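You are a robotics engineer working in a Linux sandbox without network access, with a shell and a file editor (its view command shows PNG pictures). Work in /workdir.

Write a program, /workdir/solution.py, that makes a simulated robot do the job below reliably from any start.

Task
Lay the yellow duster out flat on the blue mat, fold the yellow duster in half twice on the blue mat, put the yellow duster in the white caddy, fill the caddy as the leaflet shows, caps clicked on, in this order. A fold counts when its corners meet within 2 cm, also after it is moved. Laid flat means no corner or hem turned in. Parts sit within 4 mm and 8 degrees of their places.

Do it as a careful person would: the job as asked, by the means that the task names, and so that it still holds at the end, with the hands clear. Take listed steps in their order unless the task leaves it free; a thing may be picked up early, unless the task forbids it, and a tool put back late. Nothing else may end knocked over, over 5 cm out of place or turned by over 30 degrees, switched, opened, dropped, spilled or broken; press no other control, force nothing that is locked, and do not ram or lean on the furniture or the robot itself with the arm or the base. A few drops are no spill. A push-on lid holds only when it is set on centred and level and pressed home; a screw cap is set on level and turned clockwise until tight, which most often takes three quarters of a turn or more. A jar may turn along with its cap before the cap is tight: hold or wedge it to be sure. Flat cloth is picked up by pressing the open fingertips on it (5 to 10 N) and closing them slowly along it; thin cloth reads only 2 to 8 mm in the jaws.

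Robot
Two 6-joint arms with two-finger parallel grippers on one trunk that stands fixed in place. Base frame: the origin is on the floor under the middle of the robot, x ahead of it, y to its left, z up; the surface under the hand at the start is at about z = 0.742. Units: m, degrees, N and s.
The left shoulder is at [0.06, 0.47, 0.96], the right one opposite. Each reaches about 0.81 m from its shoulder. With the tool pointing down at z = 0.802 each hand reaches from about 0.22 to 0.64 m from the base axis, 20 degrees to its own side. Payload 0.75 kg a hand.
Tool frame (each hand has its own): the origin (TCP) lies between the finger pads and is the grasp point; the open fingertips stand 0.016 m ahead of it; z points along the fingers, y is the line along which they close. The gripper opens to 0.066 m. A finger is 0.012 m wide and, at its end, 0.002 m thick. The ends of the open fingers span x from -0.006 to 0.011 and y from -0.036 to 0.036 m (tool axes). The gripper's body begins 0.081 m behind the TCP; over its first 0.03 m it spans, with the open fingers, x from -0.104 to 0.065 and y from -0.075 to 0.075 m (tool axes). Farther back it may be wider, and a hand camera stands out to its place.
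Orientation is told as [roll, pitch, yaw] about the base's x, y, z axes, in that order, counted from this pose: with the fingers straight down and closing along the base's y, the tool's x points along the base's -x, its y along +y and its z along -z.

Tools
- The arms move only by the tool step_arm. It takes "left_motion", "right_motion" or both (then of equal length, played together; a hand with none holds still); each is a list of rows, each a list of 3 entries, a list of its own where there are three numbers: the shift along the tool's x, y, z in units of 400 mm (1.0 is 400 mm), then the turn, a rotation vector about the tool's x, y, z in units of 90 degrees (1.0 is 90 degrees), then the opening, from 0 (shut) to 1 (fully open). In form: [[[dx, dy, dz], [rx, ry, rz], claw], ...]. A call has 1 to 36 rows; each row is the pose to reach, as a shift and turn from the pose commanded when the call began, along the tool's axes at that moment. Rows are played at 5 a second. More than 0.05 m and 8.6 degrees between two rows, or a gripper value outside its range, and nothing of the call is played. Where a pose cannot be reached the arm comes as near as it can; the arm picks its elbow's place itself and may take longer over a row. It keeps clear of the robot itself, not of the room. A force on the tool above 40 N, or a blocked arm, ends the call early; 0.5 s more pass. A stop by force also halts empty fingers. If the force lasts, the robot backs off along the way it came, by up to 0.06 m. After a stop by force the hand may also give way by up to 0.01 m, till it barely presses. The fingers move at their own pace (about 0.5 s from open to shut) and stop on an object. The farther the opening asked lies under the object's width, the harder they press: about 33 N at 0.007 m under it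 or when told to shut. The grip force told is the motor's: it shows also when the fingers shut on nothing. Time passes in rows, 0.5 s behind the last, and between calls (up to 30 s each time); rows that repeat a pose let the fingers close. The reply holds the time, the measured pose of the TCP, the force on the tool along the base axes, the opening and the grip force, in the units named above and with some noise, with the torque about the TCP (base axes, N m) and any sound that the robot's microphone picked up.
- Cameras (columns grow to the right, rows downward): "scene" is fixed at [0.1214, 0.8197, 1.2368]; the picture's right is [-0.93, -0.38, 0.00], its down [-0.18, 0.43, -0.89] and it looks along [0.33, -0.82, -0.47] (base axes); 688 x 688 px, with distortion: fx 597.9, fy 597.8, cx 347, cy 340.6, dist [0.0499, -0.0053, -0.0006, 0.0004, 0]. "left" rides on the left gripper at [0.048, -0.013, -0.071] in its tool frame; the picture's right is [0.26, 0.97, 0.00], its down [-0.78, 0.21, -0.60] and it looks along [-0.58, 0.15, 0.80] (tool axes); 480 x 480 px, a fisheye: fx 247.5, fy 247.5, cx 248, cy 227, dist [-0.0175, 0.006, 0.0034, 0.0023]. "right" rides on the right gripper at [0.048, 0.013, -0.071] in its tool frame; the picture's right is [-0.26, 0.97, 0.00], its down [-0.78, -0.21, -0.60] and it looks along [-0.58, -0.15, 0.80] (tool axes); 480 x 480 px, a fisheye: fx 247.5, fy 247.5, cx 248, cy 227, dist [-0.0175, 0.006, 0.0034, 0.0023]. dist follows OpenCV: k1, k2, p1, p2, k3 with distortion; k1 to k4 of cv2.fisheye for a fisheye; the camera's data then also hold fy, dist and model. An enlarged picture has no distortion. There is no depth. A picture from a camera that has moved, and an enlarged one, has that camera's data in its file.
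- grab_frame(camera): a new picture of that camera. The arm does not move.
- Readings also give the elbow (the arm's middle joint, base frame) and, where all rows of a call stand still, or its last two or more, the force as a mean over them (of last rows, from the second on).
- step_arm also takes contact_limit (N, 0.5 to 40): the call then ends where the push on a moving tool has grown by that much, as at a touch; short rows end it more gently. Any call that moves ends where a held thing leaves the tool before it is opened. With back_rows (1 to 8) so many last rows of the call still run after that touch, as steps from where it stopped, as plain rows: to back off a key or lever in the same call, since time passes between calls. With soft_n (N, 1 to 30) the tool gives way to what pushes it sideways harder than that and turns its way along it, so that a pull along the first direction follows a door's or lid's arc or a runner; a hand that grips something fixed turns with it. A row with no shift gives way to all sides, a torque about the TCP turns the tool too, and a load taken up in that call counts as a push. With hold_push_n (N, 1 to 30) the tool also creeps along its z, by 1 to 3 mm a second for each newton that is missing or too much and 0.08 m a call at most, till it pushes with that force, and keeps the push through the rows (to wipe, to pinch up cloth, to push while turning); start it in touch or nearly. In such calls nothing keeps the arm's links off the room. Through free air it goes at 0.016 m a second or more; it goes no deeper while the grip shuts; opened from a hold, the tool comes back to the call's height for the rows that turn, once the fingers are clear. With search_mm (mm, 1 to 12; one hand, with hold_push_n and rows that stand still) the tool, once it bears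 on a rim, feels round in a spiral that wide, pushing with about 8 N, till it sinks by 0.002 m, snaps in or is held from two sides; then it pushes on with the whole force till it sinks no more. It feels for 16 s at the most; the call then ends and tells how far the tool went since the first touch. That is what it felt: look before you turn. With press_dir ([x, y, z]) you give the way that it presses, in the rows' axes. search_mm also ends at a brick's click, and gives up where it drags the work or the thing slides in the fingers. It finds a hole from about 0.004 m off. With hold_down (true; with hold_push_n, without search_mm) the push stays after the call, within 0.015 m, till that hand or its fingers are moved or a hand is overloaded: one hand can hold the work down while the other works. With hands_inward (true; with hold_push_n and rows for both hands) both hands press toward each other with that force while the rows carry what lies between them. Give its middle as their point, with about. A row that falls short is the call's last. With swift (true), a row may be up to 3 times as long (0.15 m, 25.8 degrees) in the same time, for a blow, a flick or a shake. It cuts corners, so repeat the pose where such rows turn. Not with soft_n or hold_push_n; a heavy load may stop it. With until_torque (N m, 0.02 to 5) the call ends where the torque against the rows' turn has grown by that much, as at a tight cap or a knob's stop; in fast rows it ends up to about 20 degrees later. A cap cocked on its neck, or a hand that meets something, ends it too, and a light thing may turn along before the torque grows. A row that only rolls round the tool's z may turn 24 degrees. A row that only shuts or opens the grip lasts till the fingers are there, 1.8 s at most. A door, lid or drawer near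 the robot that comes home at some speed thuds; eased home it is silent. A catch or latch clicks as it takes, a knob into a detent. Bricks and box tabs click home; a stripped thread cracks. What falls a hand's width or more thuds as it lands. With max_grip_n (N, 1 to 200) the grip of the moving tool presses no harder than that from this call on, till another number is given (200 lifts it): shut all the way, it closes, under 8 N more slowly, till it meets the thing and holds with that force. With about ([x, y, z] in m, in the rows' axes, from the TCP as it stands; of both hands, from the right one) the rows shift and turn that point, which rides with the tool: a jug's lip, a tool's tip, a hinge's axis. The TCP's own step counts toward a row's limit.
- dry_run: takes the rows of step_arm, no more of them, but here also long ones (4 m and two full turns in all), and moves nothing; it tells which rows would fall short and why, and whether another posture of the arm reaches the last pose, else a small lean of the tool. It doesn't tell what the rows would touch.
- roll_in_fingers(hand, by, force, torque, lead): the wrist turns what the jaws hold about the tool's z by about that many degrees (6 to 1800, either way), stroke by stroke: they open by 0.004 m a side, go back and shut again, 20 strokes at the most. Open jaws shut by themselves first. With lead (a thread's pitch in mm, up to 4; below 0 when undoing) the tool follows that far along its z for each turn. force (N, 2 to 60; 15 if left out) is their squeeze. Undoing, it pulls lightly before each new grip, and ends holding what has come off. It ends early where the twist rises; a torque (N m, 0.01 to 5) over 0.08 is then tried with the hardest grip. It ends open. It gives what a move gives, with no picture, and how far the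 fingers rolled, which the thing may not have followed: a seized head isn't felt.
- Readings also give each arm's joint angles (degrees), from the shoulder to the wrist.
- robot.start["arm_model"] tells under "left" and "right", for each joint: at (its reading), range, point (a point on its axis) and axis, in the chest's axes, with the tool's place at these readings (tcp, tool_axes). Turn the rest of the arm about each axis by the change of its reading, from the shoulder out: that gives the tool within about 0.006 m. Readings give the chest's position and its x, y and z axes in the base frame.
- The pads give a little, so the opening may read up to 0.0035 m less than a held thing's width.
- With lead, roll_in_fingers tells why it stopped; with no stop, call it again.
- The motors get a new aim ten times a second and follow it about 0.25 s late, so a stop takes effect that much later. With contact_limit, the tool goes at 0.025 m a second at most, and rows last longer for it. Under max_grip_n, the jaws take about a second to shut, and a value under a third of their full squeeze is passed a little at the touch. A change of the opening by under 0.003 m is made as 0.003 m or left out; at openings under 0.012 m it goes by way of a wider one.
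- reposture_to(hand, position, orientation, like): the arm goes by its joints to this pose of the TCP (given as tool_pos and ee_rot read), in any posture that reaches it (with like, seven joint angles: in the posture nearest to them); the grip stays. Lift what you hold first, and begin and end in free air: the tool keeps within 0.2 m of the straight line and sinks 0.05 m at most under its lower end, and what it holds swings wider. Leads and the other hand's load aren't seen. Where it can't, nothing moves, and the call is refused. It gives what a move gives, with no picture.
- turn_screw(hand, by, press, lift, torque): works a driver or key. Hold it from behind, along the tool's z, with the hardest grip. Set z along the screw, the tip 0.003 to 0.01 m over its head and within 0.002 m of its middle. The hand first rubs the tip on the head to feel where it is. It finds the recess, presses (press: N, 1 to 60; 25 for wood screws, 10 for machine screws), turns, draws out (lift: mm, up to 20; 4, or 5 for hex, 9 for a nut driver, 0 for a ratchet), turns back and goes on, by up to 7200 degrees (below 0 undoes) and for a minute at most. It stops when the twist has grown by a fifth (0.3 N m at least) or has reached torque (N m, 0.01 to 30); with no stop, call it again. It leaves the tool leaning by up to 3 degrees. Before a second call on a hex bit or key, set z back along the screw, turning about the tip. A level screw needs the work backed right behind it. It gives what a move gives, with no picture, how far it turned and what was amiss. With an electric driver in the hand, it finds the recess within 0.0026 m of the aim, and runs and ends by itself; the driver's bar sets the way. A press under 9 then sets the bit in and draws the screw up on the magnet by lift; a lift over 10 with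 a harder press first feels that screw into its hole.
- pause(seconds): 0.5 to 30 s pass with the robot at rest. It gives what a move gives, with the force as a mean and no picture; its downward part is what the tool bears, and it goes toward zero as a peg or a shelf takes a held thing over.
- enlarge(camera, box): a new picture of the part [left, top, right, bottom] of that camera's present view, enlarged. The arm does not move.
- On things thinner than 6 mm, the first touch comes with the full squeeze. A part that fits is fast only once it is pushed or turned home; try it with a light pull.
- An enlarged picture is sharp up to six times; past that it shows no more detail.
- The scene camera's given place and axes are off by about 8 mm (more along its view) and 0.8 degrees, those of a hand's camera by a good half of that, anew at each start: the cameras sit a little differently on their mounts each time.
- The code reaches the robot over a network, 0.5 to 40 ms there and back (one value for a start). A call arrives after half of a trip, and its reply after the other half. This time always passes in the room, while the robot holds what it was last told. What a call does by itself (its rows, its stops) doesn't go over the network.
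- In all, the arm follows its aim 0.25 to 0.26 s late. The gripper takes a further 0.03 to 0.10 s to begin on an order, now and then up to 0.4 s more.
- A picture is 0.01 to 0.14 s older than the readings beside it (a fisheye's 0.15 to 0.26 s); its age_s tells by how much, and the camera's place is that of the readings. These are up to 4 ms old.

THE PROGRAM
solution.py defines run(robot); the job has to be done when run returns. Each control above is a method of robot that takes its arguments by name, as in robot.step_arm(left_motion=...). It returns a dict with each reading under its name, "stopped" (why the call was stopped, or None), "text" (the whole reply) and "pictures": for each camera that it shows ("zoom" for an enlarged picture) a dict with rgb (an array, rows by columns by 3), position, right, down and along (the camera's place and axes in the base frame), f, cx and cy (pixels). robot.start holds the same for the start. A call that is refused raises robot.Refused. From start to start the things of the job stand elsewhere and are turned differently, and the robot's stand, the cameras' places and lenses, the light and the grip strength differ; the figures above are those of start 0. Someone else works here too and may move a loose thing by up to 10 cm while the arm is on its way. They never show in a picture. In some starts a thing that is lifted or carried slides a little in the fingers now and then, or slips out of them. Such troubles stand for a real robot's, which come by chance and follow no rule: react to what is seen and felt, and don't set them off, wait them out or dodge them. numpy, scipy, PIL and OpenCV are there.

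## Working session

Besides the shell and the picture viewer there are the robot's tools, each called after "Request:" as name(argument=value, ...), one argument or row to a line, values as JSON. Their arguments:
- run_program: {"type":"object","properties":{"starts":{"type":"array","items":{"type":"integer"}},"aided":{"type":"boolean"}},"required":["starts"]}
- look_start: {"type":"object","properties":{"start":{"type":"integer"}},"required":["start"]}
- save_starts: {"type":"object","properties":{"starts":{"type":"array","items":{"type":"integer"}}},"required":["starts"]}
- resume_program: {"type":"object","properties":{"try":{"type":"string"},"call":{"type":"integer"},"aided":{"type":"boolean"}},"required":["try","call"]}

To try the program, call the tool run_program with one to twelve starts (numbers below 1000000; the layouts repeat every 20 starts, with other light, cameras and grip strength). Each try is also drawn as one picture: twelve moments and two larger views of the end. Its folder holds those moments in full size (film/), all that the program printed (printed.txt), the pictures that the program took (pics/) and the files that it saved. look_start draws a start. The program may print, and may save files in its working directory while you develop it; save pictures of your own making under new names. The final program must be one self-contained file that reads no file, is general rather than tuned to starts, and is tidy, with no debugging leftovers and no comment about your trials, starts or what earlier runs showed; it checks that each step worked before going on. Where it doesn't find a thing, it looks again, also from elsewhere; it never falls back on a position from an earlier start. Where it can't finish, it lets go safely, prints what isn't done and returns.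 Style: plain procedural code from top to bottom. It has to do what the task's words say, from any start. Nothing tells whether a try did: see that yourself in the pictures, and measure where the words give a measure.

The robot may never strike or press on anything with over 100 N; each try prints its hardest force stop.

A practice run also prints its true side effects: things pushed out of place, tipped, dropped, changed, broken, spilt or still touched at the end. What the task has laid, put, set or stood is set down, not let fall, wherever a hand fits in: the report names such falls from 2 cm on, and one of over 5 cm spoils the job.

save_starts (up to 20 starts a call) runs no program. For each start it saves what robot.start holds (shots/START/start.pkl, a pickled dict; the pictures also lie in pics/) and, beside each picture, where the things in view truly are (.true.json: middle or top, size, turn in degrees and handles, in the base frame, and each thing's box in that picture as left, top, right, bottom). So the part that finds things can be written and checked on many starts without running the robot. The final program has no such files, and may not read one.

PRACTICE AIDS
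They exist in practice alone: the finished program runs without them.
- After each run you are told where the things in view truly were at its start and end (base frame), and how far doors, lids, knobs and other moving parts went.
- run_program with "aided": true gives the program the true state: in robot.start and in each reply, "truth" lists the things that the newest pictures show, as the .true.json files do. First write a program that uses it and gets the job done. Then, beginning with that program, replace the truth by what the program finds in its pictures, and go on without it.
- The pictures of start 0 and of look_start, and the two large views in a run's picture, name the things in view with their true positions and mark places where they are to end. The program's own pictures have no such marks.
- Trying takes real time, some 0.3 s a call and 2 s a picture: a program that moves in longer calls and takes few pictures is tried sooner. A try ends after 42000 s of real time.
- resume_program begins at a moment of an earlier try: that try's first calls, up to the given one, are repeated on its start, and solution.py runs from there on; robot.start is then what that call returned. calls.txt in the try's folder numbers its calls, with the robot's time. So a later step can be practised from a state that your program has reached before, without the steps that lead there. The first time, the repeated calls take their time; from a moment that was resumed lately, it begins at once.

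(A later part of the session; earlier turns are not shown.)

```bash
cd /workdir; cat src/h_clothdo.py src/g_clothsee.py
```

```text
# ---------------------------------------------------------------- handling the duster

V = {}  #DBG
CLOTH_GRIP = 18
LAYER = 0.0013
STROKING = 0.01                          # how far the fingers are open for a stroke


def tips_at(xy, z, R, opening):
    return tcp_for(at_height(xy, z), R), R, opening


def yaw_of(R):
    """The heading of a tool, apart from its lean."""
    axis = np.cross(R[:, 2], -UP)
    upright = rotvec(unit(axis) * np.arccos(np.clip(-R[2, 2], -1, 1))) @ R
    return angle_of(-upright[:, 0])


def pinch_options(hand, xy, ridge, opening, strict=1.0, wish=None, slides=(), tilts=(0, 12, 18, 24, 30, 36, 42)):
    """Poses for a pinch at xy whose ridge runs about along a heading, as (cost, pose), the cheapest first.

    The fingers catch best when they lean. They can also make the given slides from there."""
    options, room = [], obstacles()
    toward, ground = bearing(hand, xy), ground_at(xy)
    shifts = [np.zeros(3)] + [at_height(slide, 0) for slide in slides]
    for off in np.r_[-90:270:15, -7.5, 7.5, 172.5, 187.5]:
        heading = toward + wrap(ridge + off - toward)
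        least = least_tilt(hand, [at_height(xy, ground + z) + shift for z in (0.01, 0.06) for shift in shifts], heading, 50, 0.006)
        for tilt in [] if least is None else sorted({max(least, tilt) for tilt in tilts}):
            p, R, _ = goal = tips_at(xy, ground + 0.0055 * np.sin(np.radians(tilt)) - 0.001, facing(heading, tilt), opening)
            clear = min(gap(fine_balls(p + shift, R, opening), room) for shift in shifts + [0.04 * UP])
            if clear > 0.002 and all(reachable(hand, p + shift, R) for shift in shifts):
                cost = strict * (wrap(off, 180) / 25) ** 2 + ((tilt - 18) / (40 if tilt > 18 else 14)) ** 2 + 2 * max(0, 1 - clear / 0.025) ** 2
                options.append((cost + (wrap(heading - (toward if wish is None else wish)) / 90) ** 2, goal))
    return sorted(options, key=lambda option: option[0])


def corner_options(hand, at, inward, inset, opening, strict=1.0, wish=None, slides=()):
    """The fingers straddle the corner and fold it along its bisector, from which it springs flat again."""
    return pinch_options(hand, at + inset * inward, angle_of(inward), opening, strict, wish, slides)


def pair_poses(options, apart=0.016):
    """The cheapest choice of an option for each hand that keeps the arms apart, as (cost, poses), or None."""
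    if len(options) < 2:
        return next(((cost, {hand: goal}) for hand in options for cost, goal in options[hand]), None)
    balls = {hand: [arm_balls(hand, *goal) for _, goal in options[hand][:60]] for hand in HANDS}
    pairs = sorted((options["left"][i][0] + options["right"][j][0], i, j)
                   for i in range(len(balls["left"])) for j in range(len(balls["right"])))
    for cost, i, j in pairs:
        if gap(balls["left"][i], balls["right"][j]) > apart:
            return cost, {"left": options["left"][i][1], "right": options["right"][j][1]}
    return None


def slid(goal, by):
    return goal[0] + at_height(by, 0), goal[1], goal[2]


def shifted(hands, shifts):
    return {hand: slid(S["aim"][hand], shifts[hand]) for hand in hands}


def press_down(goals, force):
    """From just above, bring the fingertips to bear. Tells whether that went without a stop."""
    settle(list(goals), 0.002, 1)
    return not move({hand: pressed(hand, goal, force) for hand, goal in goals.items()}, step=0.008)


def nip(goals):
    """Draw the pressing fingertips together."""
    for _ in range(3):
        set_jaws({hand: 0.0 for hand in goals}, hold=1, max_grip_n=CLOTH_GRIP)
        if all(width(hand) < 0.0008 or S["reply"][hand + "_grip_force"] > 0.7 * CLOTH_GRIP for hand in goals):
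            break
    dbg('nip', *[(h[0], round(np.degrees(np.arccos(-g[1][2, 2]))), round(yaw_of(g[1])), width(h), S['reply'][h + '_grip_force'], (miss(h) * 1000).round().tolist()) for h, g in goals.items()])  #DBG


def approach(goals):
    """Take hands to just above their poses, and an idle hand out of the way."""
    ways = {hand: [raised(goal, 0.05), raised(goal, 0.02), raised(goal, 0.011)] for hand, goal in goals.items()}
    if all(norm(S["aim"][hand][0] - way[0][0]) < 0.07 and hand not in S["adrift"] for hand, way in ways.items()):
        move(ways)
    else:
        travel({hand: ways.get(hand, rest_pose(hand)) for hand in HANDS})


def take_up(goals):
    """With the fingertips pressed on it, pinch the duster and lift it a little. Tells whether every hand has cloth; if not, all let go."""
    nip(goals)
    missed = {hand: (*goal[:2], goal[2] + 0.008) for hand, goal in goals.items() if not has_cloth(hand)}
    if missed:
        move({hand: (goal[0] + 0.02 * UP,) for hand, goal in missed.items()}, step=0.02)
        set_jaws({hand: goal[2] for hand, goal in missed.items()})
        move({hand: raised(goal, 0.011) for hand, goal in missed.items()}, step=0.02)
        press_down(missed, 10)
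        nip(missed)
    if all(has_cloth(hand) for hand in goals):
        move({hand: (at_height(S["aim"][hand][0], goal[0][2] + 0.025), goal[1]) for hand, goal in goals.items()}, step=0.02)
    if all(has_cloth(hand) for hand in goals):
        return True
    dbg('MISSED')  #DBG
    let_go(goals)
    return False


def pinch(goals, gives=None):
    """Press the fingertips down, slide them by what the pinch takes up of the cloth, and take the duster up."""
    approach(goals)
    if press_down(goals, 6) and gives:
        move(shifted(goals, gives), step=0.006)
    return take_up(goals)


def unpinch(goals, slides=None):
    """Press the held cloth down and spread the fingers on it, so that the ridge between them lies flat again."""
    shut = {hand: (*goal[:2], 0.0) for hand, goal in goals.items()}
    move({hand: raised(goal, 0.011) for hand, goal in shut.items()}, step=0.01)
    press_down(shut, 4)
    set_jaws({hand: goal[2] for hand, goal in goals.items()}, rows=4, hold=1)
    if slides:
        move(shifted(goals, slides), step=0.006)
    move({hand: (S["aim"][hand][0] + 0.045 * UP,) for hand in goals}, step=0.02)


def at_most(vector, length):
    return vector * min(1.0, length / (norm(vector) + 1e-9))


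def stroke(goals, slides):
    """From just above, slide the uppermost layer of the duster with the fingertips. Friction in the joints may lift them off on the way."""
    if not press_down(goals, 3.5):
        return
    left, touch = dict(slides), {hand: pose(hand)[0][2] for hand in goals}
    for most in (0.006, 0.012, 0.015, 0.015, 0.015):
        before = {hand: pose(hand)[0] for hand in goals if norm(left[hand]) > 0.0018}
        if not before or move({hand: raised(slid(S["aim"][hand], at_most(left[hand], most)), min(0.0, touch[hand] + 0.001 - p[2]))
                               for hand, p in before.items()}, step=0.006):
            break
        for hand, p in before.items():
            left[hand] = left[hand] - (pose(hand)[0] - p)[:2] * (pose(hand)[0][2] < touch[hand] + 0.003)
    dbg('stroked', *[(h[0], (slides[h] * 1000).round().tolist(), (left[h] * 1000).round().tolist(), round((touch[h] - goals[h][0][2]) * 1000), round((pose(h)[0][2] - touch[h]) * 1000)) for h in goals])  #DBG


def lifted_off(goals, height):
    """The poses at a height straight over where the hands have got to."""
    return {hand: (at_height(pose(hand)[0], goal[0][2] + height), *goal[1:]) for hand, goal in goals.items()}


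def has_cloth(hand):
    return 0.0008 < width(hand) < 0.02


def let_go(hands, opening=0.045):
    """Open the fingers and lift them off."""
    set_jaws({h: opening for h in hands})
    move({h: (S["aim"][h][0] - 0.02 * S["aim"][h][1][:, 2] + 0.04 * UP,) for h in hands}, step=0.03)


def holding(hand, xy, height, yaw, lean=10, swing=0.0):
    """A pose with the shut fingertips at xy, so high over the mat, leaning as nearly so far as the reach allows.

    It leans away from the shoulder, or with swing that much more toward the tool's own heading."""
    toward = bearing(hand, xy) + swing * wrap(yaw - bearing(hand, xy), 180)
    steepest = None
    for tilt in sorted(np.arange(0, 66, 2.5), key=lambda tilt: abs(tilt - lean)):
        goal = tips_at(xy, MAT_Z + height, facing(toward, tilt, np.clip(wrap(yaw - toward), -150, 150)), 0.0)
        body = hand_balls(goal[0], goal[1], 0.045)
        if steepest is None or (body[:, 2] - body[:, 3])[body[:, 3] > 0.02].min() > MAT_Z + 0.006:
            if reachable(hand, goal[0], goal[1], 0.008):
                return goal
            steepest = goal if steepest is None or goal[1][2, 2] > steepest[1][2, 2] else steepest
    if swing > 0:
        return holding(hand, xy, height, yaw, lean, swing - 0.25)
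    if norm(xy - S["shoulder"][hand][:2]) < 0.5:
        steepest = tips_at(xy, MAT_Z + height, facing(toward, 0, np.clip(wrap(yaw - toward), -150, 150)), 0.0)
    p = pulled_in(hand, steepest[0], steepest[1], 0)
    if norm(p - steepest[0]) > 0.004: dbg('short', hand, np.round(xy, 3), round(height, 3), norm(p - steepest[0]).round(3))  #DBG
    return p, steepest[1], 0.0


def carry(ways, step=0.04, **options):
    """Take the fingertips through waypoints (xy, height, yaw), leaning the hands apart as far as needed."""
    for lean, swing in ((10, 0), (20, 0), (30, 0), (30, 1), (35, 1), (40, 1), (40, 0.5), (45, 1)):
        poses = {hand: [holding(hand, *point, lean, swing) for point in way] for hand, way in ways.items()}
        if way_gap(poses) > 0.015:
            break
    if lean > 10: dbg('lean', lean, swing, way_gap(poses).round(3))  #DBG
    return move(poses, step=step, **options)


def grip_of(hand):
    """Where the fingertips are meant to be, and the tool's heading."""
    p, R, _ = S["aim"][hand]
    return (p + R @ TIP)[:2], yaw_of(R)


def line_ways(marks):
    """Waypoints for two hands that hold a line.

    A mark is the line's middle, height, heading (right to left) and length."""
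    (left, left_yaw), (right, right_yaw) = grip_of("left"), grip_of("right")
    first = angle_of(left - right)
    return {hand: [(np.asarray(middle) + SIDE[hand] * span / 2 * direction(heading), height, yaw + wrap(heading - first))
                   for middle, height, heading, span in marks] for hand, yaw in zip(HANDS, (left_yaw, right_yaw))}


def hang_up(middle, height, heading, slack=0.0, **options):
    """Lift the held line, turn it and take it to a place."""
    left, right = grip_of("left")[0], grip_of("right")[0]
    start, first = (left + right) / 2, angle_of(left - right)
    return carry(line_ways([(start + t * (middle - start), h * height, first + t * wrap(heading - first), norm(left - right) - slack)
                            for t, h in ((0, 0.4), (0.15, 0.75), (0.4, 1), (0.7, 1), (1, 1))]), **options)


def held_span():
    return norm(grip_of("left")[0] - grip_of("right")[0])


def work_centre():
    """Where the middle of the flat duster is to lie: on the mat, in reach of both hands, and away from the parts."""
    slack = MAT_HALF - SIDE_LENGTH / 2 - 0.02
    return S["mat"][:2] + np.clip([0.45 - S["mat"][0], -0.015 - 0.4 * max(0.0, S["mat"][:2].sum() - 0.6)], -slack, slack)


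def drag_out(hand):
    """Let the duster hang from one hand, then draw it down along the mat's diagonal."""
    side, centre = SIDE[hand], work_centre()
    start = np.array([max(centre[0] - 0.15, S["mat"][0] - 0.18), centre[1] - side * 0.14])
    for reach in np.arange(0.16, 0.0, -0.02):
        end = centre + [0.15, side * reach]
        if room_gap(holding(hand, end, 0.02, bearing(hand, end))) > 0.04:
            break
    here, yaw = grip_of(hand)
    other = {OTHER[hand]: [rest_pose(OTHER[hand])] * 3}
    move({hand: [holding(hand, here, h, yaw + t * wrap(bearing(hand, here) - yaw), 35 * t) for h, t in ((0.15, 0.2), (0.3, 0.6), (0.5, 1))], **other})
    if has_cloth(hand):
        move({hand: holding(hand, start, 0.44, bearing(hand, start), 35)}, hold=2)
        points = [(start + t * (end - start), h) for t, h in ((0.4, 0.24), (0.85, 0.05), (1, 0.022))]
        carry({hand: [(xy, h, bearing(hand, xy)) for xy, h in points]})
    held = has_cloth(hand)
    let_go([hand])
    return held


def stretch(most):
    """Draw the hands apart till the duster is taut between them. Returns their distance then."""
    def apart(by, **options):
        return move({h: (S["aim"][h][0] + [0, SIDE[h] * by / 2, 0],) for h in HANDS}, **options)

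    apart(0.016, step=0.004)
    if most > held_span() and apart(most - held_span(), step=0.005, contact_limit=5):
        dbg('taut', round(held_span(), 3))  #DBG
        for hand in HANDS:
            find_track(hand)
        return held_span() - 0.006
    return held_span()


def lay_down(start, end, height, heading, span, hold=0):
    """Draw the hanging duster down from start to end, with the held line clear of what stands about."""
    room = obstacles()
    for slack, aside in [(slack, aside) for slack in np.arange(0, max(0.001, span - 0.29), 0.02) for aside in (0, 0.012, -0.012, 0.024, -0.024)]:
        ways = line_ways([(start + t * (end - start + [0, aside]), max(0.022, h * height), heading, span - min(1, 1.3 * t) * slack)
                          for t, h in ((0.05, 0.88), (0.45, 0.46), (0.86, 0.11), (1, 0))])
        if span < 0.3 or min(gap(fine_balls(*holding(hand, *point)[:2], 0.045), room) for hand in HANDS for point in ways[hand][1:]) > 0.012:
            break
    carry(ways, step=0.035, hold=hold)
    dbg('laid', round(slack + abs(aside), 3), *[(width(h), (miss(h) * 1000).round().tolist()) for h in HANDS])  #DBG


def still_held():
    """Tells whether both hands still have the duster. If only one has, that one lays it down."""
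    holders = [hand for hand in HANDS if has_cloth(hand)]
    if len(holders) < 2:
        dbg('LOST', holders)  #DBG
        let_go([hand for hand in HANDS if hand not in holders])
    if len(holders) == 1:
        drag_out(holders[0])
    return len(holders) == 2


# ---------------------------------------------------------------- seeing the duster

SIDE_LENGTH = 0.313
CELL = 0.0015
PLAN = np.stack([*np.meshgrid(np.arange(0.15, 0.87, CELL), np.arange(-0.6, 0.68, CELL), indexing="ij")], -1)


def cloth_mask(view):
    h, s, v = hsv(view)
    sure = tidy((h > 40) & (h < 62) & (s > 0.5) & (v > 25), 2)
    return tidy((h > 38) & (h < 90) & (s > 0.25) & grow(sure, 8))


def bare_mask(view):
    """Where the mat, the table or the caddy is seen."""
    h, s, v = hsv(view)
    return ((h > 150) & (h < 250) & (s > 0.15) & (v > 50) & ((h > 196) | (s < 0.4))) | ((s < 0.3) & (v > 100))


def footprint(views, heights):
    """The cells of the plan over which, at one of the heights, some camera sees the duster and none sees past it."""
    masks = [(cloth_mask(view), bare_mask(view)) for view in views]
    found = np.zeros(PLAN.shape[:2], bool)
    for z in heights:
        points = np.dstack([PLAN, np.full(PLAN.shape[:2], MAT_Z + z)])
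        seen, past = np.zeros_like(found), np.zeros_like(found)
        for view, (cloth, bare) in zip(views, masks):
            pixels = project(view, points)
            seen |= sample(cloth.astype(np.float32), pixels) > 0.5
            past |= sample((bare & ~cloth).astype(np.float32), pixels) > 0.5
        found |= seen & ~past
    labels, count = ndimage.label(tidy(found, 2))
    sizes = np.bincount(labels.ravel())[1:]
    return ndimage.binary_fill_holes(labels == 1 + sizes.argmax()) if count and sizes.max() * CELL ** 2 > 0.004 else None


def outline_of(cells, spacing=0.002):
    """Evenly spaced points round a footprint, anticlockwise."""
    contour = max(cv2.findContours(cells.astype(np.uint8), cv2.RETR_EXTERNAL, cv2.CHAIN_APPROX_NONE)[0], key=len)[:, 0]
    points = ndimage.gaussian_filter1d(PLAN[contour[:, 1], contour[:, 0]], 1.0, axis=0, mode="wrap")
    if cv2.contourArea(points.astype(np.float32), True) < 0:
        points = points[::-1]
    points = np.vstack([points, points[:1]])
    along = np.r_[0, np.cumsum(norm(np.diff(points, axis=0)))]
    marks = np.arange(0, along[-1], spacing)
    return np.c_[np.interp(marks, along, points[:, 0]), np.interp(marks, along, points[:, 1])]


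def cross(a, b):
    return a[..., 0] * b[..., 1] - a[..., 1] * b[..., 0]


def inner_angles(outline, span):
    ahead, behind = np.roll(outline, -span, 0) - outline, np.roll(outline, span, 0) - outline
    return np.degrees(np.arctan2(cross(ahead, behind), (ahead * behind).sum(1))) % 360


def outline_tips(outline):
    """The outline's convex vertices: place, inward direction, angle and index."""
    angles = inner_angles(outline, 10)
    found = []
    for i in np.flatnonzero((angles < 150) & (angles == ndimage.minimum_filter1d(angles, 21, mode="wrap"))):
        ahead = np.roll(outline, -i, 0)
        behind = np.roll(ahead[::-1], 1, 0)
        a, b = unit(ahead[13] - ahead[3]), unit(behind[13] - behind[3])
        found.append(dict(at=outline[i], inward=unit(unit(ahead[18] - ahead[0]) + unit(behind[18] - behind[0])), index=i,
                          angle=np.degrees(np.arctan2(cross(a, b), a @ b))))
    return found


def bulge(outline, a, b):
    """How far the outline strays from the straight line between two of its points, the shorter way round."""
    i, j = sorted(norm(outline - point).argmin() for point in (a, b))
    between = outline[i:j + 1] if j - i < len(outline) / 2 else np.vstack([outline[j:], outline[:i + 1]])
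    return np.abs(cross(between - a, unit(b - a))).max()


def edge_at(cloth, near, inward):
    """The point of the outline on the line through a point, on the side that inward points away from."""
    off = cloth["outline"] - near
    return near + inward * (off[np.abs(cross(off, inward)) < 0.012] @ inward).min()


def survey_pose(hand, centre, height=1.13):
    heading = bearing(hand, centre)
    out = min(0.46, norm(centre[:2] - S["shoulder"][hand][:2]) - 0.13)
    return at_height(S["shoulder"][hand][:2] + out * direction(heading), height), facing(heading, 8), JAW


def box_round(centre, half, top=MAT_Z):
    return np.array([[centre[0] + a * half, centre[1] + b * half, z] for a in (-1, 0, 1) for b in (-1, 0, 1) for z in (MAT_Z, top)])


def quad_of(outline):
    """The four corners of a roughly rectangular outline, anticlockwise, and those of the least rectangle round it."""
    box = cv2.boxPoints(cv2.minAreaRect((outline * 1000).astype(np.float32))).astype(float) / 1000
    box = box if cross(box[1] - box[0], box[2] - box[1]) > 0 else box[::-1]
    outward = unit(box - np.roll(box, 1, 0)) + unit(box - np.roll(box, -1, 0))
    return np.array([sharpened(outline, i) for i in (outline @ outward.T).argmax(0)]), box


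def sharpened(outline, index):
    """Where the two sides of a rounded vertex meet."""
    ahead = np.roll(outline, -index, 0)
    behind = np.roll(ahead[::-1], 1, 0)
    (p, a), (q, b) = [(side[5:12].mean(0), unit(side[14:22].mean(0) - side[5:12].mean(0))) for side in (ahead, behind)]
    shift = p + a * cross(q - p, b) / (cross(a, b) + 1e-9) - outline[index]
    return outline[index] + shift * min(1, 0.008 / norm(shift))


def describe_cloth(views, heights=(0.002, 0.012, 0.024)):
    cells = footprint(views, heights)
    if cells is None:
        return None
    outline = outline_of(cells)
    corners, box = quad_of(outline)
    return dict(views=views, outline=outline, tips=outline_tips(outline), centre=PLAN[cells].mean(0),
                share=cells.sum() * (CELL / SIDE_LENGTH) ** 2, corners=corners, box=box)


def survey(centre, half=0.25):
    """Look down on the duster from two places: with both hands, or with one where it lies to a side."""
    if abs(centre[1]) < 0.21:
        travel({hand: survey_pose(hand, centre) for hand in HANDS}, hold=1)
        return describe_cloth([look(hand, box_round(centre, half)) for hand in HANDS])
    hand, views = "left" if centre[1] > 0 else "right", []
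    for shift in ([0.06, 0.05], [0.0, -0.12]):
        R = facing(bearing(hand, centre), 8)
        p = pulled_in(hand, at_height(centre + np.multiply(shift, [1, SIDE[hand]]), 1.02), R)
        travel({hand: (p, R, JAW), OTHER[hand]: rest_pose(OTHER[hand])}, hold=1)
        views.append(look(hand, box_round(centre, 0.7 * half)))
    return describe_cloth(views)


def find_cloth(near, half=0.25):
    """Look for the duster about a place, and then all over the table."""
    for spot in [near] + list(S["mat"][:2] + np.array([[0, 0], [-0.1, 0.34], [-0.05, -0.34], [0.15, 0.3]])):
        cloth = survey(spot, half)
        if cloth is not None and np.abs(cloth["outline"] - spot).max() > 0.96 * half:
            cloth = survey(cloth["centre"], 0.28)
        if cloth is not None:
            return cloth
        half = 0.3
    raise GiveUp("the duster was not found")


def cloth_light(view):
    """The logarithm of the duster's brightness, far less beside it; where fingers are in the way; and where the duster is."""
    if "light" not in view:
        light, seen = np.log(view["rgb"][..., :2].astype(np.float32).mean(2) + 5), cloth_mask(view)
        view["light"] = np.dstack([np.where(seen, light, light - 0.6), grow(finger_mask(view), 14), seen]).astype(np.float32)
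    return view["light"]


def edges_at(view, at, outward):
    """The edges that are met on the way out through a point, each as a point and a direction. The last is the outline.

    The edge of a layer that lies on another shows as a thin dark line."""
    along = np.array([-outward[1], outward[0], 0])
    out, across, slopes = np.arange(-0.045, 0.06, 0.0005), np.arange(-0.011, 0.0111, 0.001), np.arange(-0.3, 0.31, 0.05)
    outward, drops = at_height(outward, 0), []
    for slope in slopes:
        points = at + (out[:, None] + slope * across)[..., None] * outward + across[:, None] * along
        light, hidden, seen = cv2.split(sample(cloth_light(view), project(view, points), 1))
        light = ndimage.gaussian_filter1d(ndimage.uniform_filter1d(light, 5, axis=1), 1.0, axis=0)
        lines = ndimage.grey_closing(light, size=(13, 1)) - light
        steps = np.roll(light, 2, 0) - np.roll(light, -2, 0) - 0.15
        drops.append(np.median(np.maximum(lines, steps) * (ndimage.maximum_filter(hidden, 7) < 0.5), axis=1)[:-2])
    drop = np.max(drops, axis=0)
    drop[:6] = 0
    last = np.flatnonzero((seen[:, len(across) // 2] > 0.5) & (hidden[:, len(across) // 2] < 0.5))
    peaks = signal.find_peaks(drop, 0.04, distance=5, prominence=0.025)[0]
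    return [((at + out[i] * outward)[:2], unit(along + slopes[np.array(drops)[:, i - 1:i + 2].sum(1).argmax()] * outward)[:2])
            for i in peaks if len(last) and i < last[-1] + 4]


def top_corner(view, near, sides):
    """The corner of the uppermost layer, looked for about a point; sides are the two outward directions there."""
    corner = near[:2] - 0.02 * (sides[0] + sides[1])
    edges = [(corner, sides[1]), (corner, sides[0])]
    for i in (0, 1, 0, 1):
        found = edges_at(view, at_height(corner - 0.014 * sides[1 - i], near[2]), sides[i])
        if not found:
            return None
        edges[i] = found[0]
        (p, a), (q, b) = edges
        corner = p + a * cross(q - p, b) / cross(a, b)
    return corner


def outer_corners(view, near, sides):
    """The corners of the duster's outline about a point that point out between two directions, and the corner of the angle that just holds them."""
    steps = np.arange(-0.06, 0.04, 0.0005)
    plan = near[:2] + steps[:, None, None] * sides[0] + steps[:, None] * sides[1]
    pixels = project(view, np.dstack([plan, np.full(plan.shape[:2], near[2])]))
    seen, hidden = sample(cloth_mask(view).astype(np.float32), pixels) > 0.5, sample(cloth_light(view), pixels, 1)[..., 1] > 0.5
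    contours = cv2.findContours(seen.astype(np.uint8), cv2.RETR_EXTERNAL, cv2.CHAIN_APPROX_NONE)[0]
    if not contours:
        return [], near[:2]
    cells = max(contours, key=len)[:, 0]
    reach = ndimage.gaussian_filter1d(cells.sum(1).astype(float), 1, mode="wrap")
    peaks = signal.find_peaks(np.roll(reach, -reach.argmin()), prominence=4)[0] + reach.argmin()
    close = cells[np.abs(cells - cells[reach.argmax()]).max(1) < 70]
    return ([plan[row, column] for column, row in cells[peaks % len(cells)] if min(row, column) > 10 and not hidden[row, column]],
            plan[close[:, 1].max(), close[:, 0].max()])


def on_mat(points, margin=0.0):
    return (np.abs((points - S["mat"][:2]) @ turn_z(S["mat"][2])[:2, :2]) < MAT_HALF - margin).all()


def ground_at(xy):
    """The height of what a thing lies or stands on there."""
    if "caddy" in S and np.abs((xy[:2] - S["caddy"][:2]) @ turn_z(S["caddy"][2])[:2, :2]).max() < TRAY_HALF:
        return FLOOR_Z
    return MAT_Z if on_mat(xy[:2]) else TABLE_Z
```

```bash
cd /workdir; cat src/a_head.py src/c_motion.py; cat dev/devtools.py dev/e18.py dev/e17.py; cat build.py
```

```text
"""Lay out and fold the duster, put it in the caddy, then stand the cleaning kit in the caddy's wells.

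Lengths are in metres and angles in degrees unless a name says otherwise. All poses are true poses in
the base frame: the motion layer makes up for joint offsets, sag and friction.
"""
import cv2
import numpy as np
from scipy import ndimage, signal
from scipy.optimize import least_squares
from scipy.spatial.transform import Rotation

HANDS = ("left", "right")
SIDE = {"left": 1, "right": -1}
OTHER = {"left": "right", "right": "left"}
UP = np.array([0.0, 0.0, 1.0])

MAT_Z = 0.742
TABLE_Z = 0.740
MAT_HALF = np.array([0.2193, 0.2143])

JAW = 0.066
TIP = np.array([0.0025, 0.0, 0.016])     # middle of the fingertips, tool frame
HEEL = 0.008                             # how far their edge runs toward the hand's camera

S = {}                                   # everything that is learnt while the program runs


class GiveUp(Exception):
    """A step cannot be finished."""


# ---------------------------------------------------------------- motion

FRICTION = np.radians([0.28, 0.27, 0.48, 0.14, 0.14, 0.34])     # how far a moving joint trails its command, without load


def begin(robot):
    start = robot.start
    chest = np.array(start["chest position"])
    S.clear()
    S.update(robot=robot, shoulder={}, offset={}, mount={}, mount_read={}, command={}, aim={}, lead={},
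             joints={}, lens=start["pictures"], gain={}, scene_fix=np.zeros(6), parts={}, tables={}, adrift=set(), clicks=0)
    S.update({"last seen": {}, "stowed": set(), "side shift": np.zeros(3)})
    for hand in HANDS:
        S["shoulder"][hand] = np.round(chest, 2) + [0.06, 0.47 * SIDE[hand], 0]
        S["offset"][hand] = np.zeros(6)
        S["lead"][hand] = np.zeros(6)
    take_readings(start)
    for hand in HANDS:
        p, R = read_pose(hand)
        picture = start["pictures"][hand]
        S["mount_read"][hand] = (R.T @ (picture["position"] - p), R.T @ camera_axes(picture))
        S["mount"][hand] = np.zeros(6)
        S["aim"][hand] = (p, R, min(start[hand + "_grip_width"], JAW))
        lose_track(hand)


def read_pose(hand):
    reply = S["reply"]
    R = Rotation.from_euler("xyz", reply[hand + "_ee_rot"], degrees=True).as_matrix() @ DOWN
    return np.array(reply[hand + "_tool_pos"]), R


def take_readings(reply):
    S["reply"] = reply
    S["clicks"] += any(sound in str(reply.get("heard")) for sound in ("click", "snap"))
    for hand in HANDS:
        told = np.radians(np.delete(reply[hand + "_joint angles"], 2))
        S["joints"][hand] = inverse(hand, *read_pose(hand), told)


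def pose(hand):
    """Where the TCP truly is, and its axes."""
    return forward(hand, S["joints"][hand] + S["offset"][hand])[:2]


def width(hand):
    return S["reply"][hand + "_grip_width"]


def tcp_for(tips, R):
    """The TCP that puts the middle of the fingertips at tips."""
    return np.asarray(tips, float) - R @ TIP


def friction(hand, q):
    return FRICTION + [0, 0.5, 0, 0, 0, 0] * np.abs(sag(hand, q))


def command_for(hand, q):
    """The pose to command so that the motors come to the angles q."""
    return forward(hand, q - sag(hand, q) + friction(hand, q) * S["lead"][hand])[:2]


def lose_track(hand, opening=None):
    """After a move that the robot ended or steered by itself, go on from where the hand is."""
    S["aim"][hand] = (*pose(hand), S["aim"][hand][2] if opening is None else opening)
    S["lead"][hand] = np.zeros(6)
    S["command"][hand] = command_for(hand, S["joints"][hand])
    S["adrift"].add(hand)


def find_track(hand):
    """In free air, command a pose outright, so that the commanded pose is known again and the wrist is not flipped."""
    q = inverse(hand, *read_pose(hand))
    p, R = command_for(hand, q)
    try:
        reply = S["robot"].reposture_to(hand=hand, position=p.tolist(), like=np.insert(np.degrees(q), 2, 0).tolist(),
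                                        orientation=Rotation.from_matrix(R @ DOWN).as_euler("xyz", degrees=True).tolist())
    except S["robot"].Refused:
        return
    take_readings(reply)
    S["command"][hand] = (p, R)
    S["adrift"].discard(hand)


def send(rows, **options):
    """Play commanded poses (position, axes, opening), as many for each hand. Returns why it stopped, or None."""
    count = len(next(iter(rows.values())))
    size = int(np.ceil(count / np.ceil(count / 36)))
    for first in range(0, count, size):
        motions = {}
        for hand, poses in rows.items():
            p0, R0 = S["command"][hand]
            motions[hand + "_motion"] = [
                [(R0.T @ (p - p0) / 0.4).tolist(), (rotlog(R0.T @ R) / (np.pi / 2)).tolist(),
                 float(np.clip(opening / JAW, 0, 1))] for p, R, opening in poses[first:first + size]]
        reply = S["robot"].step_arm(**motions, **options)
        take_readings(reply)
        stopped = reply["stopped"] or ("out of reach" if "out of reach" in reply["text"] else None)
        for hand, poses in rows.items():
            S["command"][hand] = poses[first:first + size][-1][:2]
            if stopped:
                lose_track(hand, poses[first:first + size][-1][2])
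        if reply["stopped"] and len(rows) == 1:
            lose_track(OTHER[next(iter(rows))])       # a stop also resets the command of the hand that holds still
        if stopped:
            return stopped
    return None


def follow(paths, hold=0, **options):
    """Move through true poses, one a row, and then rest for hold rows."""
    rows = {}
    for hand, path in paths.items():
        before = inverse(hand, *S["aim"][hand][:2], S["joints"][hand])
        rows[hand] = []
        for p, R, opening in path:
            q = inverse(hand, p, R, before)
            lead = S["lead"][hand]
            extra = (lead - np.clip(lead, -1, 1)) * np.exp(-np.abs(q - before).max() / np.radians(12))
            S["lead"][hand] = np.clip(lead + (q - before) / np.radians(0.12), np.minimum(extra, 0) - 1, np.maximum(extra, 0) + 1)
            rows[hand].append((*command_for(hand, q - S["offset"][hand]), opening))
            before = q
        S["aim"][hand] = path[-1]
    rows = split_long_rows(rows)
    return send({hand: r + [r[-1]] * hold for hand, r in rows.items()}, **options)


def blend(a, b, t):
    return a[0] + (b[0] - a[0]) * t, a[1] @ rotvec(rotlog(a[1].T @ b[1]) * t), a[2] + (b[2] - a[2]) * t


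def stride(a, b, step, turn):
    return max(norm(b[0] - a[0]) / step, np.degrees(norm(rotlog(a[1].T @ b[1]))) / turn)


def split_long_rows(rows):
    last = {hand: (*S["command"][hand], r[0][2]) for hand, r in rows.items()}
    out = {hand: [] for hand in rows}
    for i in range(len(next(iter(rows.values())))):
        parts = int(max(stride(last[h], rows[h][i], 0.0495, 8.5) for h in rows)) + 1
        for hand in rows:
            out[hand] += [blend(last[hand], rows[hand][i], k / parts) for k in range(1, parts + 1)]
            last[hand] = rows[hand][i]
    return out


def move(goals, step=0.042, turn=7.2, hold=0, **options):
    """Move hands along straight lines through waypoints (position, axes, opening); None keeps a value."""
    ways = {}
    for hand, points in goals.items():
        ways[hand] = [S["aim"][hand]]
        for point in points if isinstance(points, list) else [points]:
            point = tuple(point) + (None,) * (3 - len(point))
            ways[hand].append(tuple(old if new is None else new for old, new in zip(ways[hand][-1], point)))
    legs = max(len(way) for way in ways.values()) - 1
    for way in ways.values():
        way += [way[-1]] * (legs + 1 - len(way))
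    lengths = [max(max(stride(w[i], w[i + 1], step, turn), abs(w[i + 1][2] - w[i][2]) / 0.03, 1e-3)
                   for w in ways.values()) for i in range(legs)]
    ends = np.cumsum([0] + lengths)
    count = int(np.ceil(ends[-1] + (1.0 if ends[-1] > 1 else 0)))
    pace = np.minimum(1, np.minimum(np.arange(count) + 0.7, (count - np.arange(count) - 0.5) / 1.3))
    marks = np.interp(np.cumsum(pace) / pace.sum() * ends[-1], ends, np.arange(legs + 1))
    paths = {hand: [blend(way[min(int(m), legs - 1)], way[min(int(m), legs - 1) + 1], m - min(int(m), legs - 1))
                    for m in marks] for hand, way in ways.items()}
    return follow(paths, hold, **options)


def set_jaws(openings, rows=1, hold=0, **options):
    """Open or shut the fingers over so many rows while the arms hold their commands."""
    poses = {}
    for hand, opening in openings.items():
        p, R, before = S["aim"][hand]
        poses[hand] = [(*S["command"][hand], o) for o in list(np.linspace(before, opening, rows + 1)[1:]) + [opening] * hold]
        S["aim"][hand] = (p, R, opening)
    return send(poses, **options)


def miss(hand):
    """From where the TCP is to where it should be."""
    return S["aim"][hand][0] - pose(hand)[0]


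def settle(hands, tolerance=0.001, tries=3, slack=0.0):
    """Take out what sag and friction have left of the error, in free air. The height may stay off by slack."""
    for _ in range(tries):
        rows = {}
        for hand in hands:
            p, R, opening = S["aim"][hand]
            p = p - np.clip(miss(hand)[2], -slack, slack) * UP
            if norm(p - pose(hand)[0]) < tolerance and norm(rotlog(R.T @ pose(hand)[1])) < np.radians(1):
                continue
            now = S["joints"][hand]
            q = inverse(hand, p, R, now) - S["offset"][hand]
            lead = (inverse(hand, *S["command"][hand], now) + sag(hand, now) - now) / friction(hand, now)
            way = np.sign(q - now) * (np.abs(q - now) > np.radians(0.07))
            S["lead"][hand] = np.where(way == 0, 0.8 * lead, way * np.clip(way * lead, 0.85, 3))
            rows[hand] = [(*command_for(hand, q), opening)]
        if not rows:
            return
        send(split_long_rows(rows))


# ================= development only =================
import os, pickle, time, json, traceback
np.set_printoptions(precision=4, suppress=True, linewidth=170)
DEV = dict(log=[], t0=time.time(), n=0)
def dbg(*a):
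    with open('dbg.txt', 'a') as f:
        print('[%d %.0fs]' % (DEV['n'], S['reply']['t'] if 'reply' in S else 0), *a, file=f)
def start_no():
    return int(os.getcwd().split('start')[-1].split('_')[0])
class Spy:
    def __init__(s, robot): s.r = robot; s.start = robot.start; s.Refused = robot.Refused
    def __getattr__(s, name):
        def call(**kw):
            r = getattr(s.r, name)(**kw)
            DEV['n'] += 1
            if r.get('truth'): DEV['truth'] = {**DEV.get('truth', {}), **{t['name'] + ('2' if t['name'] == 'white caddy' and 'centre' in t else ''): t for t in r['truth']}}
            e = {k: v for k, v in r.items() if k not in ('pictures',)}
            e.update(n=DEV['n'], wall=time.time() - DEV['t0'], call=name, kw=kw, aim=dict(S.get('aim', {})), command=dict(S.get('command', {})))
            DEV['log'].append(e)
            if r.get('stopped'): dbg('STOP', r['stopped'])
            for k in r:
                if 'sound' in k or 'heard' in k: dbg('SOUND', k, r[k])
            return r
        return call
def truth(name): return DEV['truth'][name]
_look = look
def look(camera, around=None):
    v = _look(camera, around)
    v['n'] = DEV['n']
    DEV['log'][-1]['view'] = {k: x for k, x in v.items() if k != 'rgb'}
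    DEV['log'][-1]['view']['_live'] = v if 'mat' not in S else None
    return v
def state(): return {k: v for k, v in S.items() if k not in ('robot', 'tables')}
def checkpoint(name):
    pickle.dump((DEV['n'], state()), open('ck_%s.pkl' % name, 'wb')); dbg('CHECKPOINT', name, DEV['n'])
def restore(robot, path):
    n, st = pickle.load(open(path, 'rb')); S.clear(); S.update(st); S['robot'] = robot; DEV['n'] = n; S.setdefault('adrift', set()); S['tables'] = {}
def dev_run(robot, body):
    spy = Spy(robot)
    DEV['truth'] = {t['name'] + ('2' if t['name'] == 'white caddy' and 'centre' in t else ''): t for t in robot.start.get('truth') or []}
    try: body(spy)
    except Exception:
        dbg(traceback.format_exc()); print(traceback.format_exc().strip().split("\n")[-1])
    finally:
        for e in DEV['log']:
            if 'view' in e:
                live = e['view'].pop('_live')
                if live is not None: e['view'].update(p=live['p'], R=live['R'])
        dbg('wall', round(time.time() - DEV['t0']))
        pickle.dump((DEV['log'], state()), open('log.pkl', 'wb'))
def to_mine(p):
    t = truth('blue mat')['top']; p = np.array(p, float)
    return (p - [t[0], t[1], 0]) @ turn_z(S['mat'][2]).T + [S['mat'][0], S['mat'][1], 0]
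def true_corners(): return to_mine(truth('yellow duster')['own_corners'])
def tcloth(tag=''):
    if 'yellow duster' in DEV.get('truth', {}): dbg('T', tag, *tgaps(), ((true_corners() - [0, 0, MAT_Z]) * 1000).round().astype(int).tolist())
def load_run(name):
    import glob
    d = glob.glob('/workdir/runs/' + name)[0]
    log, st = pickle.load(open(d + '/log.pkl', 'rb')); S.clear(); S.update(st); S.setdefault('adrift', set()); S['tables'] = {}
    files = [f for f in sorted(glob.glob(d + '/pics/*.png'), key=lambda f: int(os.path.basename(f).split('_')[0])) if not os.path.basename(f).startswith('000')]
    es = [e for e in log if 'view' in e]
    files = files[len(files) - len(es):] if len(files) > len(es) else files
    for e, f in zip(es, files): e['view']['file'] = f; e['view']['truth'] = e.get('truth')
    return log, [e['view'] for e in es]
def img(v):
    if 'rgb' not in v: v['rgb'] = cv2.imread(v['file'])[..., ::-1].copy()
    return v
def grid(ims, cols, out='/workdir/v/a.png'):
    h = max(i.shape[0] for i in ims); w = max(i.shape[1] for i in ims)
    ims = [np.pad(i, ((0, h - i.shape[0]), (0, w - i.shape[1]), (0, 0))) for i in ims]
    while len(ims) % cols: ims.append(ims[0] * 0)
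    cv2.imwrite(out, np.vstack([np.hstack(ims[i:i + cols]) for i in range(0, len(ims), cols)])[..., ::-1])
def true_parts():
    for n, t in [('bottle', 'screen mist bottle'), ('tube', 'swab tube'), ('brush', 'lens brush'), ('blower', 'air blower'), ('bottle cap', 'bottle cap'), ('tube cap', 'tube cap')]:
        if t in DEV['truth']: S['parts'][n] = (at_height(to_mine(truth(t)['centre']), 0.74), UP)
    m = truth('blue mat')['top']; S['caddy'] = np.r_[to_mine([m[0] - .047, m[1] - .335, 0])[:2], S['mat'][2]]
def plan_image(cloth, marks=(), half=0.25, n=330, centre=None):
    c = cloth['centre'] if centre is None else centre
    xs = c[0] + np.linspace(half, -half, n); ys = c[1] + np.linspace(half, -half, n)
    P = np.stack([*np.meshgrid(xs, ys, indexing='ij'), np.full((n, n), MAT_Z)], -1)
    ims = [sample(v['rgb'], project(v, P)) for v in cloth['views'][:2]]
    im = np.ascontiguousarray(np.where((ims[0].max(2) < 0.6 * ims[-1].max(2))[..., None], ims[-1], ims[0]))
    px = lambda p: (int(round((c[1] + half - p[1]) / (2 * half) * (n - 1))), int(round((c[0] + half - p[0]) / (2 * half) * (n - 1))))
    for p in cloth['outline'][::3]: cv2.circle(im, px(p), 0, (255, 0, 0), -1)
    for i, t in enumerate(cloth['tips']): cv2.putText(im, str(i), px(t['at'] - 0.015 * t['inward'] + [-.005, .005]), 0, 0.4, (255, 255, 255), 1)
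    for p in cloth.get('true', []): cv2.circle(im, px(p), 4, (255, 0, 255) if p[2] > 0.752 else (0, 0, 0), 1)
    for p in marks: cv2.drawMarker(im, px(p), (0, 255, 0), cv2.MARKER_CROSS, 9, 2)
    return im
def tgaps():
    if 'yellow duster' not in DEV.get('truth', {}): return ''
    C = true_corners(); return truth('yellow duster')['lies_open'], np.round([norm(C[i] - C[j]) * 1000 for i, j in ((0, 1), (1, 2), (2, 3), (3, 0), (0, 2), (1, 3))]).astype(int).tolist()
def snap(cloth, marks=(), tag=''):
    marks = [g[0] + g[1] @ TIP for g in marks.values()] if isinstance(marks, dict) else marks or ()
    if 'yellow duster' in DEV.get('truth', {}) and DEV['log'][-1].get('truth') is not None:
        cloth['true'] = true_corners(); cloth['open'] = truth('yellow duster')['lies_open']
    im = plan_image(cloth, marks)
    cv2.putText(im, '%d n%d %s open %s' % (start_no(), DEV['n'], tag, cloth.get('open')), (3, 12), 0, 0.42, (255, 255, 255), 1)
    cv2.imwrite('snap_%04d.png' % DEV['n'], im[..., ::-1])
    pickle.dump({**{k: x for k, x in cloth.items() if k not in ('views', 'cells')}, 'tag': tag, 'marks': marks,
                 'views': [v['n'] for v in cloth['views']]}, open('cloth_%04d.pkl' % DEV['n'], 'wb'))

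TN = {'bottle': 'screen mist bottle', 'tube': 'swab tube', 'brush': 'lens brush', 'blower': 'air blower', 'bottle cap': 'bottle cap', 'tube cap': 'tube cap'}
def off_truth(name, place):
    t = DEV.get('truth', {}).get(TN[name])
    if not t or 'blue mat' not in DEV['truth']: return ''
    return 'err %s tilt %.1f/%s' % (((middle_of(name, place) - to_mine(t['centre'])) * 1000).round(1).tolist(), np.degrees(np.arccos(min(1, place[1][2]))), t.get('tilt'))
def load_truth(log):
    DEV['truth'] = {}
    for l in log:
        for t in l.get('truth') or []: DEV['truth'].setdefault(t['name'] + ('2' if t['name'] == 'white caddy' and 'centre' in t else ''), t)
def true_off(name):
    T = DEV.get('truth', {}); t = T.get(TN[name])
    if not t: return ''
    if name in CAP_ON:
        b = CAP_ON[name][0]; ref = np.array(T[TN[b]]['centre']) + [0, 0, CAP_ON[name][1] - PARTS[b][1] / 2 + PARTS[name][1] / 2]
    else:
        if 'white caddy' not in T: return ''
        ref = np.array(T['white caddy']['top']) + [WELL_ROW, WELLS[name][0], PARTS[name][1] / 2]
    return ((np.array(t['centre']) - ref) * 1000).round(1).tolist(), t.get('tilt')
def peek(hand, tag, half=0.04, scene=True):
    dbg('P', tag, 'w', width(hand), 'f', S['reply'][hand + '_grip_force'], 'F', S['reply'][hand + '_force'], 'miss', (miss(hand) * 1000).round(1).tolist()); tcloth(tag)
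    if V.get('peek'):
        p, R = pose(hand); tip = p + R @ TIP
        box = np.array([tip + half * np.array([a, b, c]) for a in (-1, 1) for b in (-1, 1) for c in (-0.5, 0.5)])
        cam = hand if half < 0.06 else 'scene'
        im = cv2.resize(look(cam, box)['rgb'], (400, 400), interpolation=cv2.INTER_AREA)
        cv2.putText(im, '%d %s' % (DEV['n'], tag), (3, 16), 0, 0.55, (255, 255, 255), 1); cv2.imwrite('peek_%04d.png' % DEV['n'], im[..., ::-1])
def variant():
    f='/workdir/dev/queue.txt'; lines=open(f).read().strip().split('\n')
    open(f,'w').write('\n'.join(lines[1:] or lines)); dbg('VARIANT',lines[0]); return eval(lines[0])
def saved_cloth(path): return pickle.load(open('/workdir/runs/'+path,'rb'))
def mark(tag, cloth=None):
    if 'yellow duster' in DEV.get('truth', {}):
        if tag == 'FLAT':
            C = true_corners(); o = np.argsort(C[:, 0])
            T = sorted(o[:2], key=lambda i: -C[i, 1]); B = sorted(o[2:], key=lambda i: -C[i, 1])
            DEV['round'] = DEV.get('round', -1) + 1
            V.update(round_variant(DEV['round']))
            dbg('ROUND', DEV['round'], round_variant(DEV['round'])); dbg('ORDER', [int(i) for i in (T[1], B[1], B[0], T[0])])
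        tcloth(tag)
    if cloth is not None:
        checkpoint('%s%d' % (tag, DEV.get('round', 0)))
        if tag != 'FLAT': snap(cloth, (), tag)
def round_variant(r): return {}
job = run
STARTS = [5560,5561,5562,5563,5564,5566,5568,5569,5572,5574,5577,5578]
def round_variant(r):
    i = STARTS.index(start_no())
    k = (i + r) % 4
    return dict(lean=[27, 42, 42, 27][k], c_lean=[6, 12, 12, 6][k], bias=[0.002, 0.002, 0.007, 0.007][k], over=[0.005, 0.009][(i // 4 + r) % 2], depth=0.02, peek=1)
def stow_duster(cloth):
    toward = unit([1, -0.35])
    while S["reply"]["t"] < 600:
        cloth, done = fold_twice(lay_flat(cloth, toward))
        if done:
            cloth, done = into_tray(cloth)
        toward = direction(135 if cloth["share"] < 0.4 else 180)
        dbg('VERDICT', done)
    raise GiveUp("time")
def body(robot):
    global PATIENCE
    PATIENCE = 700
    job(robot)
job = run
def round_variant(r): return dict(n_in=[0.0005, 0.0035][(start_no() // 20 + r) % 2])
def body(robot):
    global PATIENCE
    PATIENCE = 760
    job(robot)
import sys, glob
# build.py [experiment.py]: concatenates src/*.py (+ devtools + experiment) into solution.py
code=''.join(open(f).read() for f in sorted(glob.glob('/workdir/src/*.py')))
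lib=code+open('/workdir/dev/devtools.py').read()
open('/workdir/dev/sol.py','w').write(lib)
if len(sys.argv)>1: code=lib+'\n'+open(sys.argv[1]).read()+'\ndef run(robot):\n    dev_run(robot, body)\n'
else:
    import re
    code=re.sub(r'(?m)^.*#DBG\n','',code).rstrip()+'\n'
compile(code,'solution.py','exec')
open('/workdir/solution.py','w').write(code)
```

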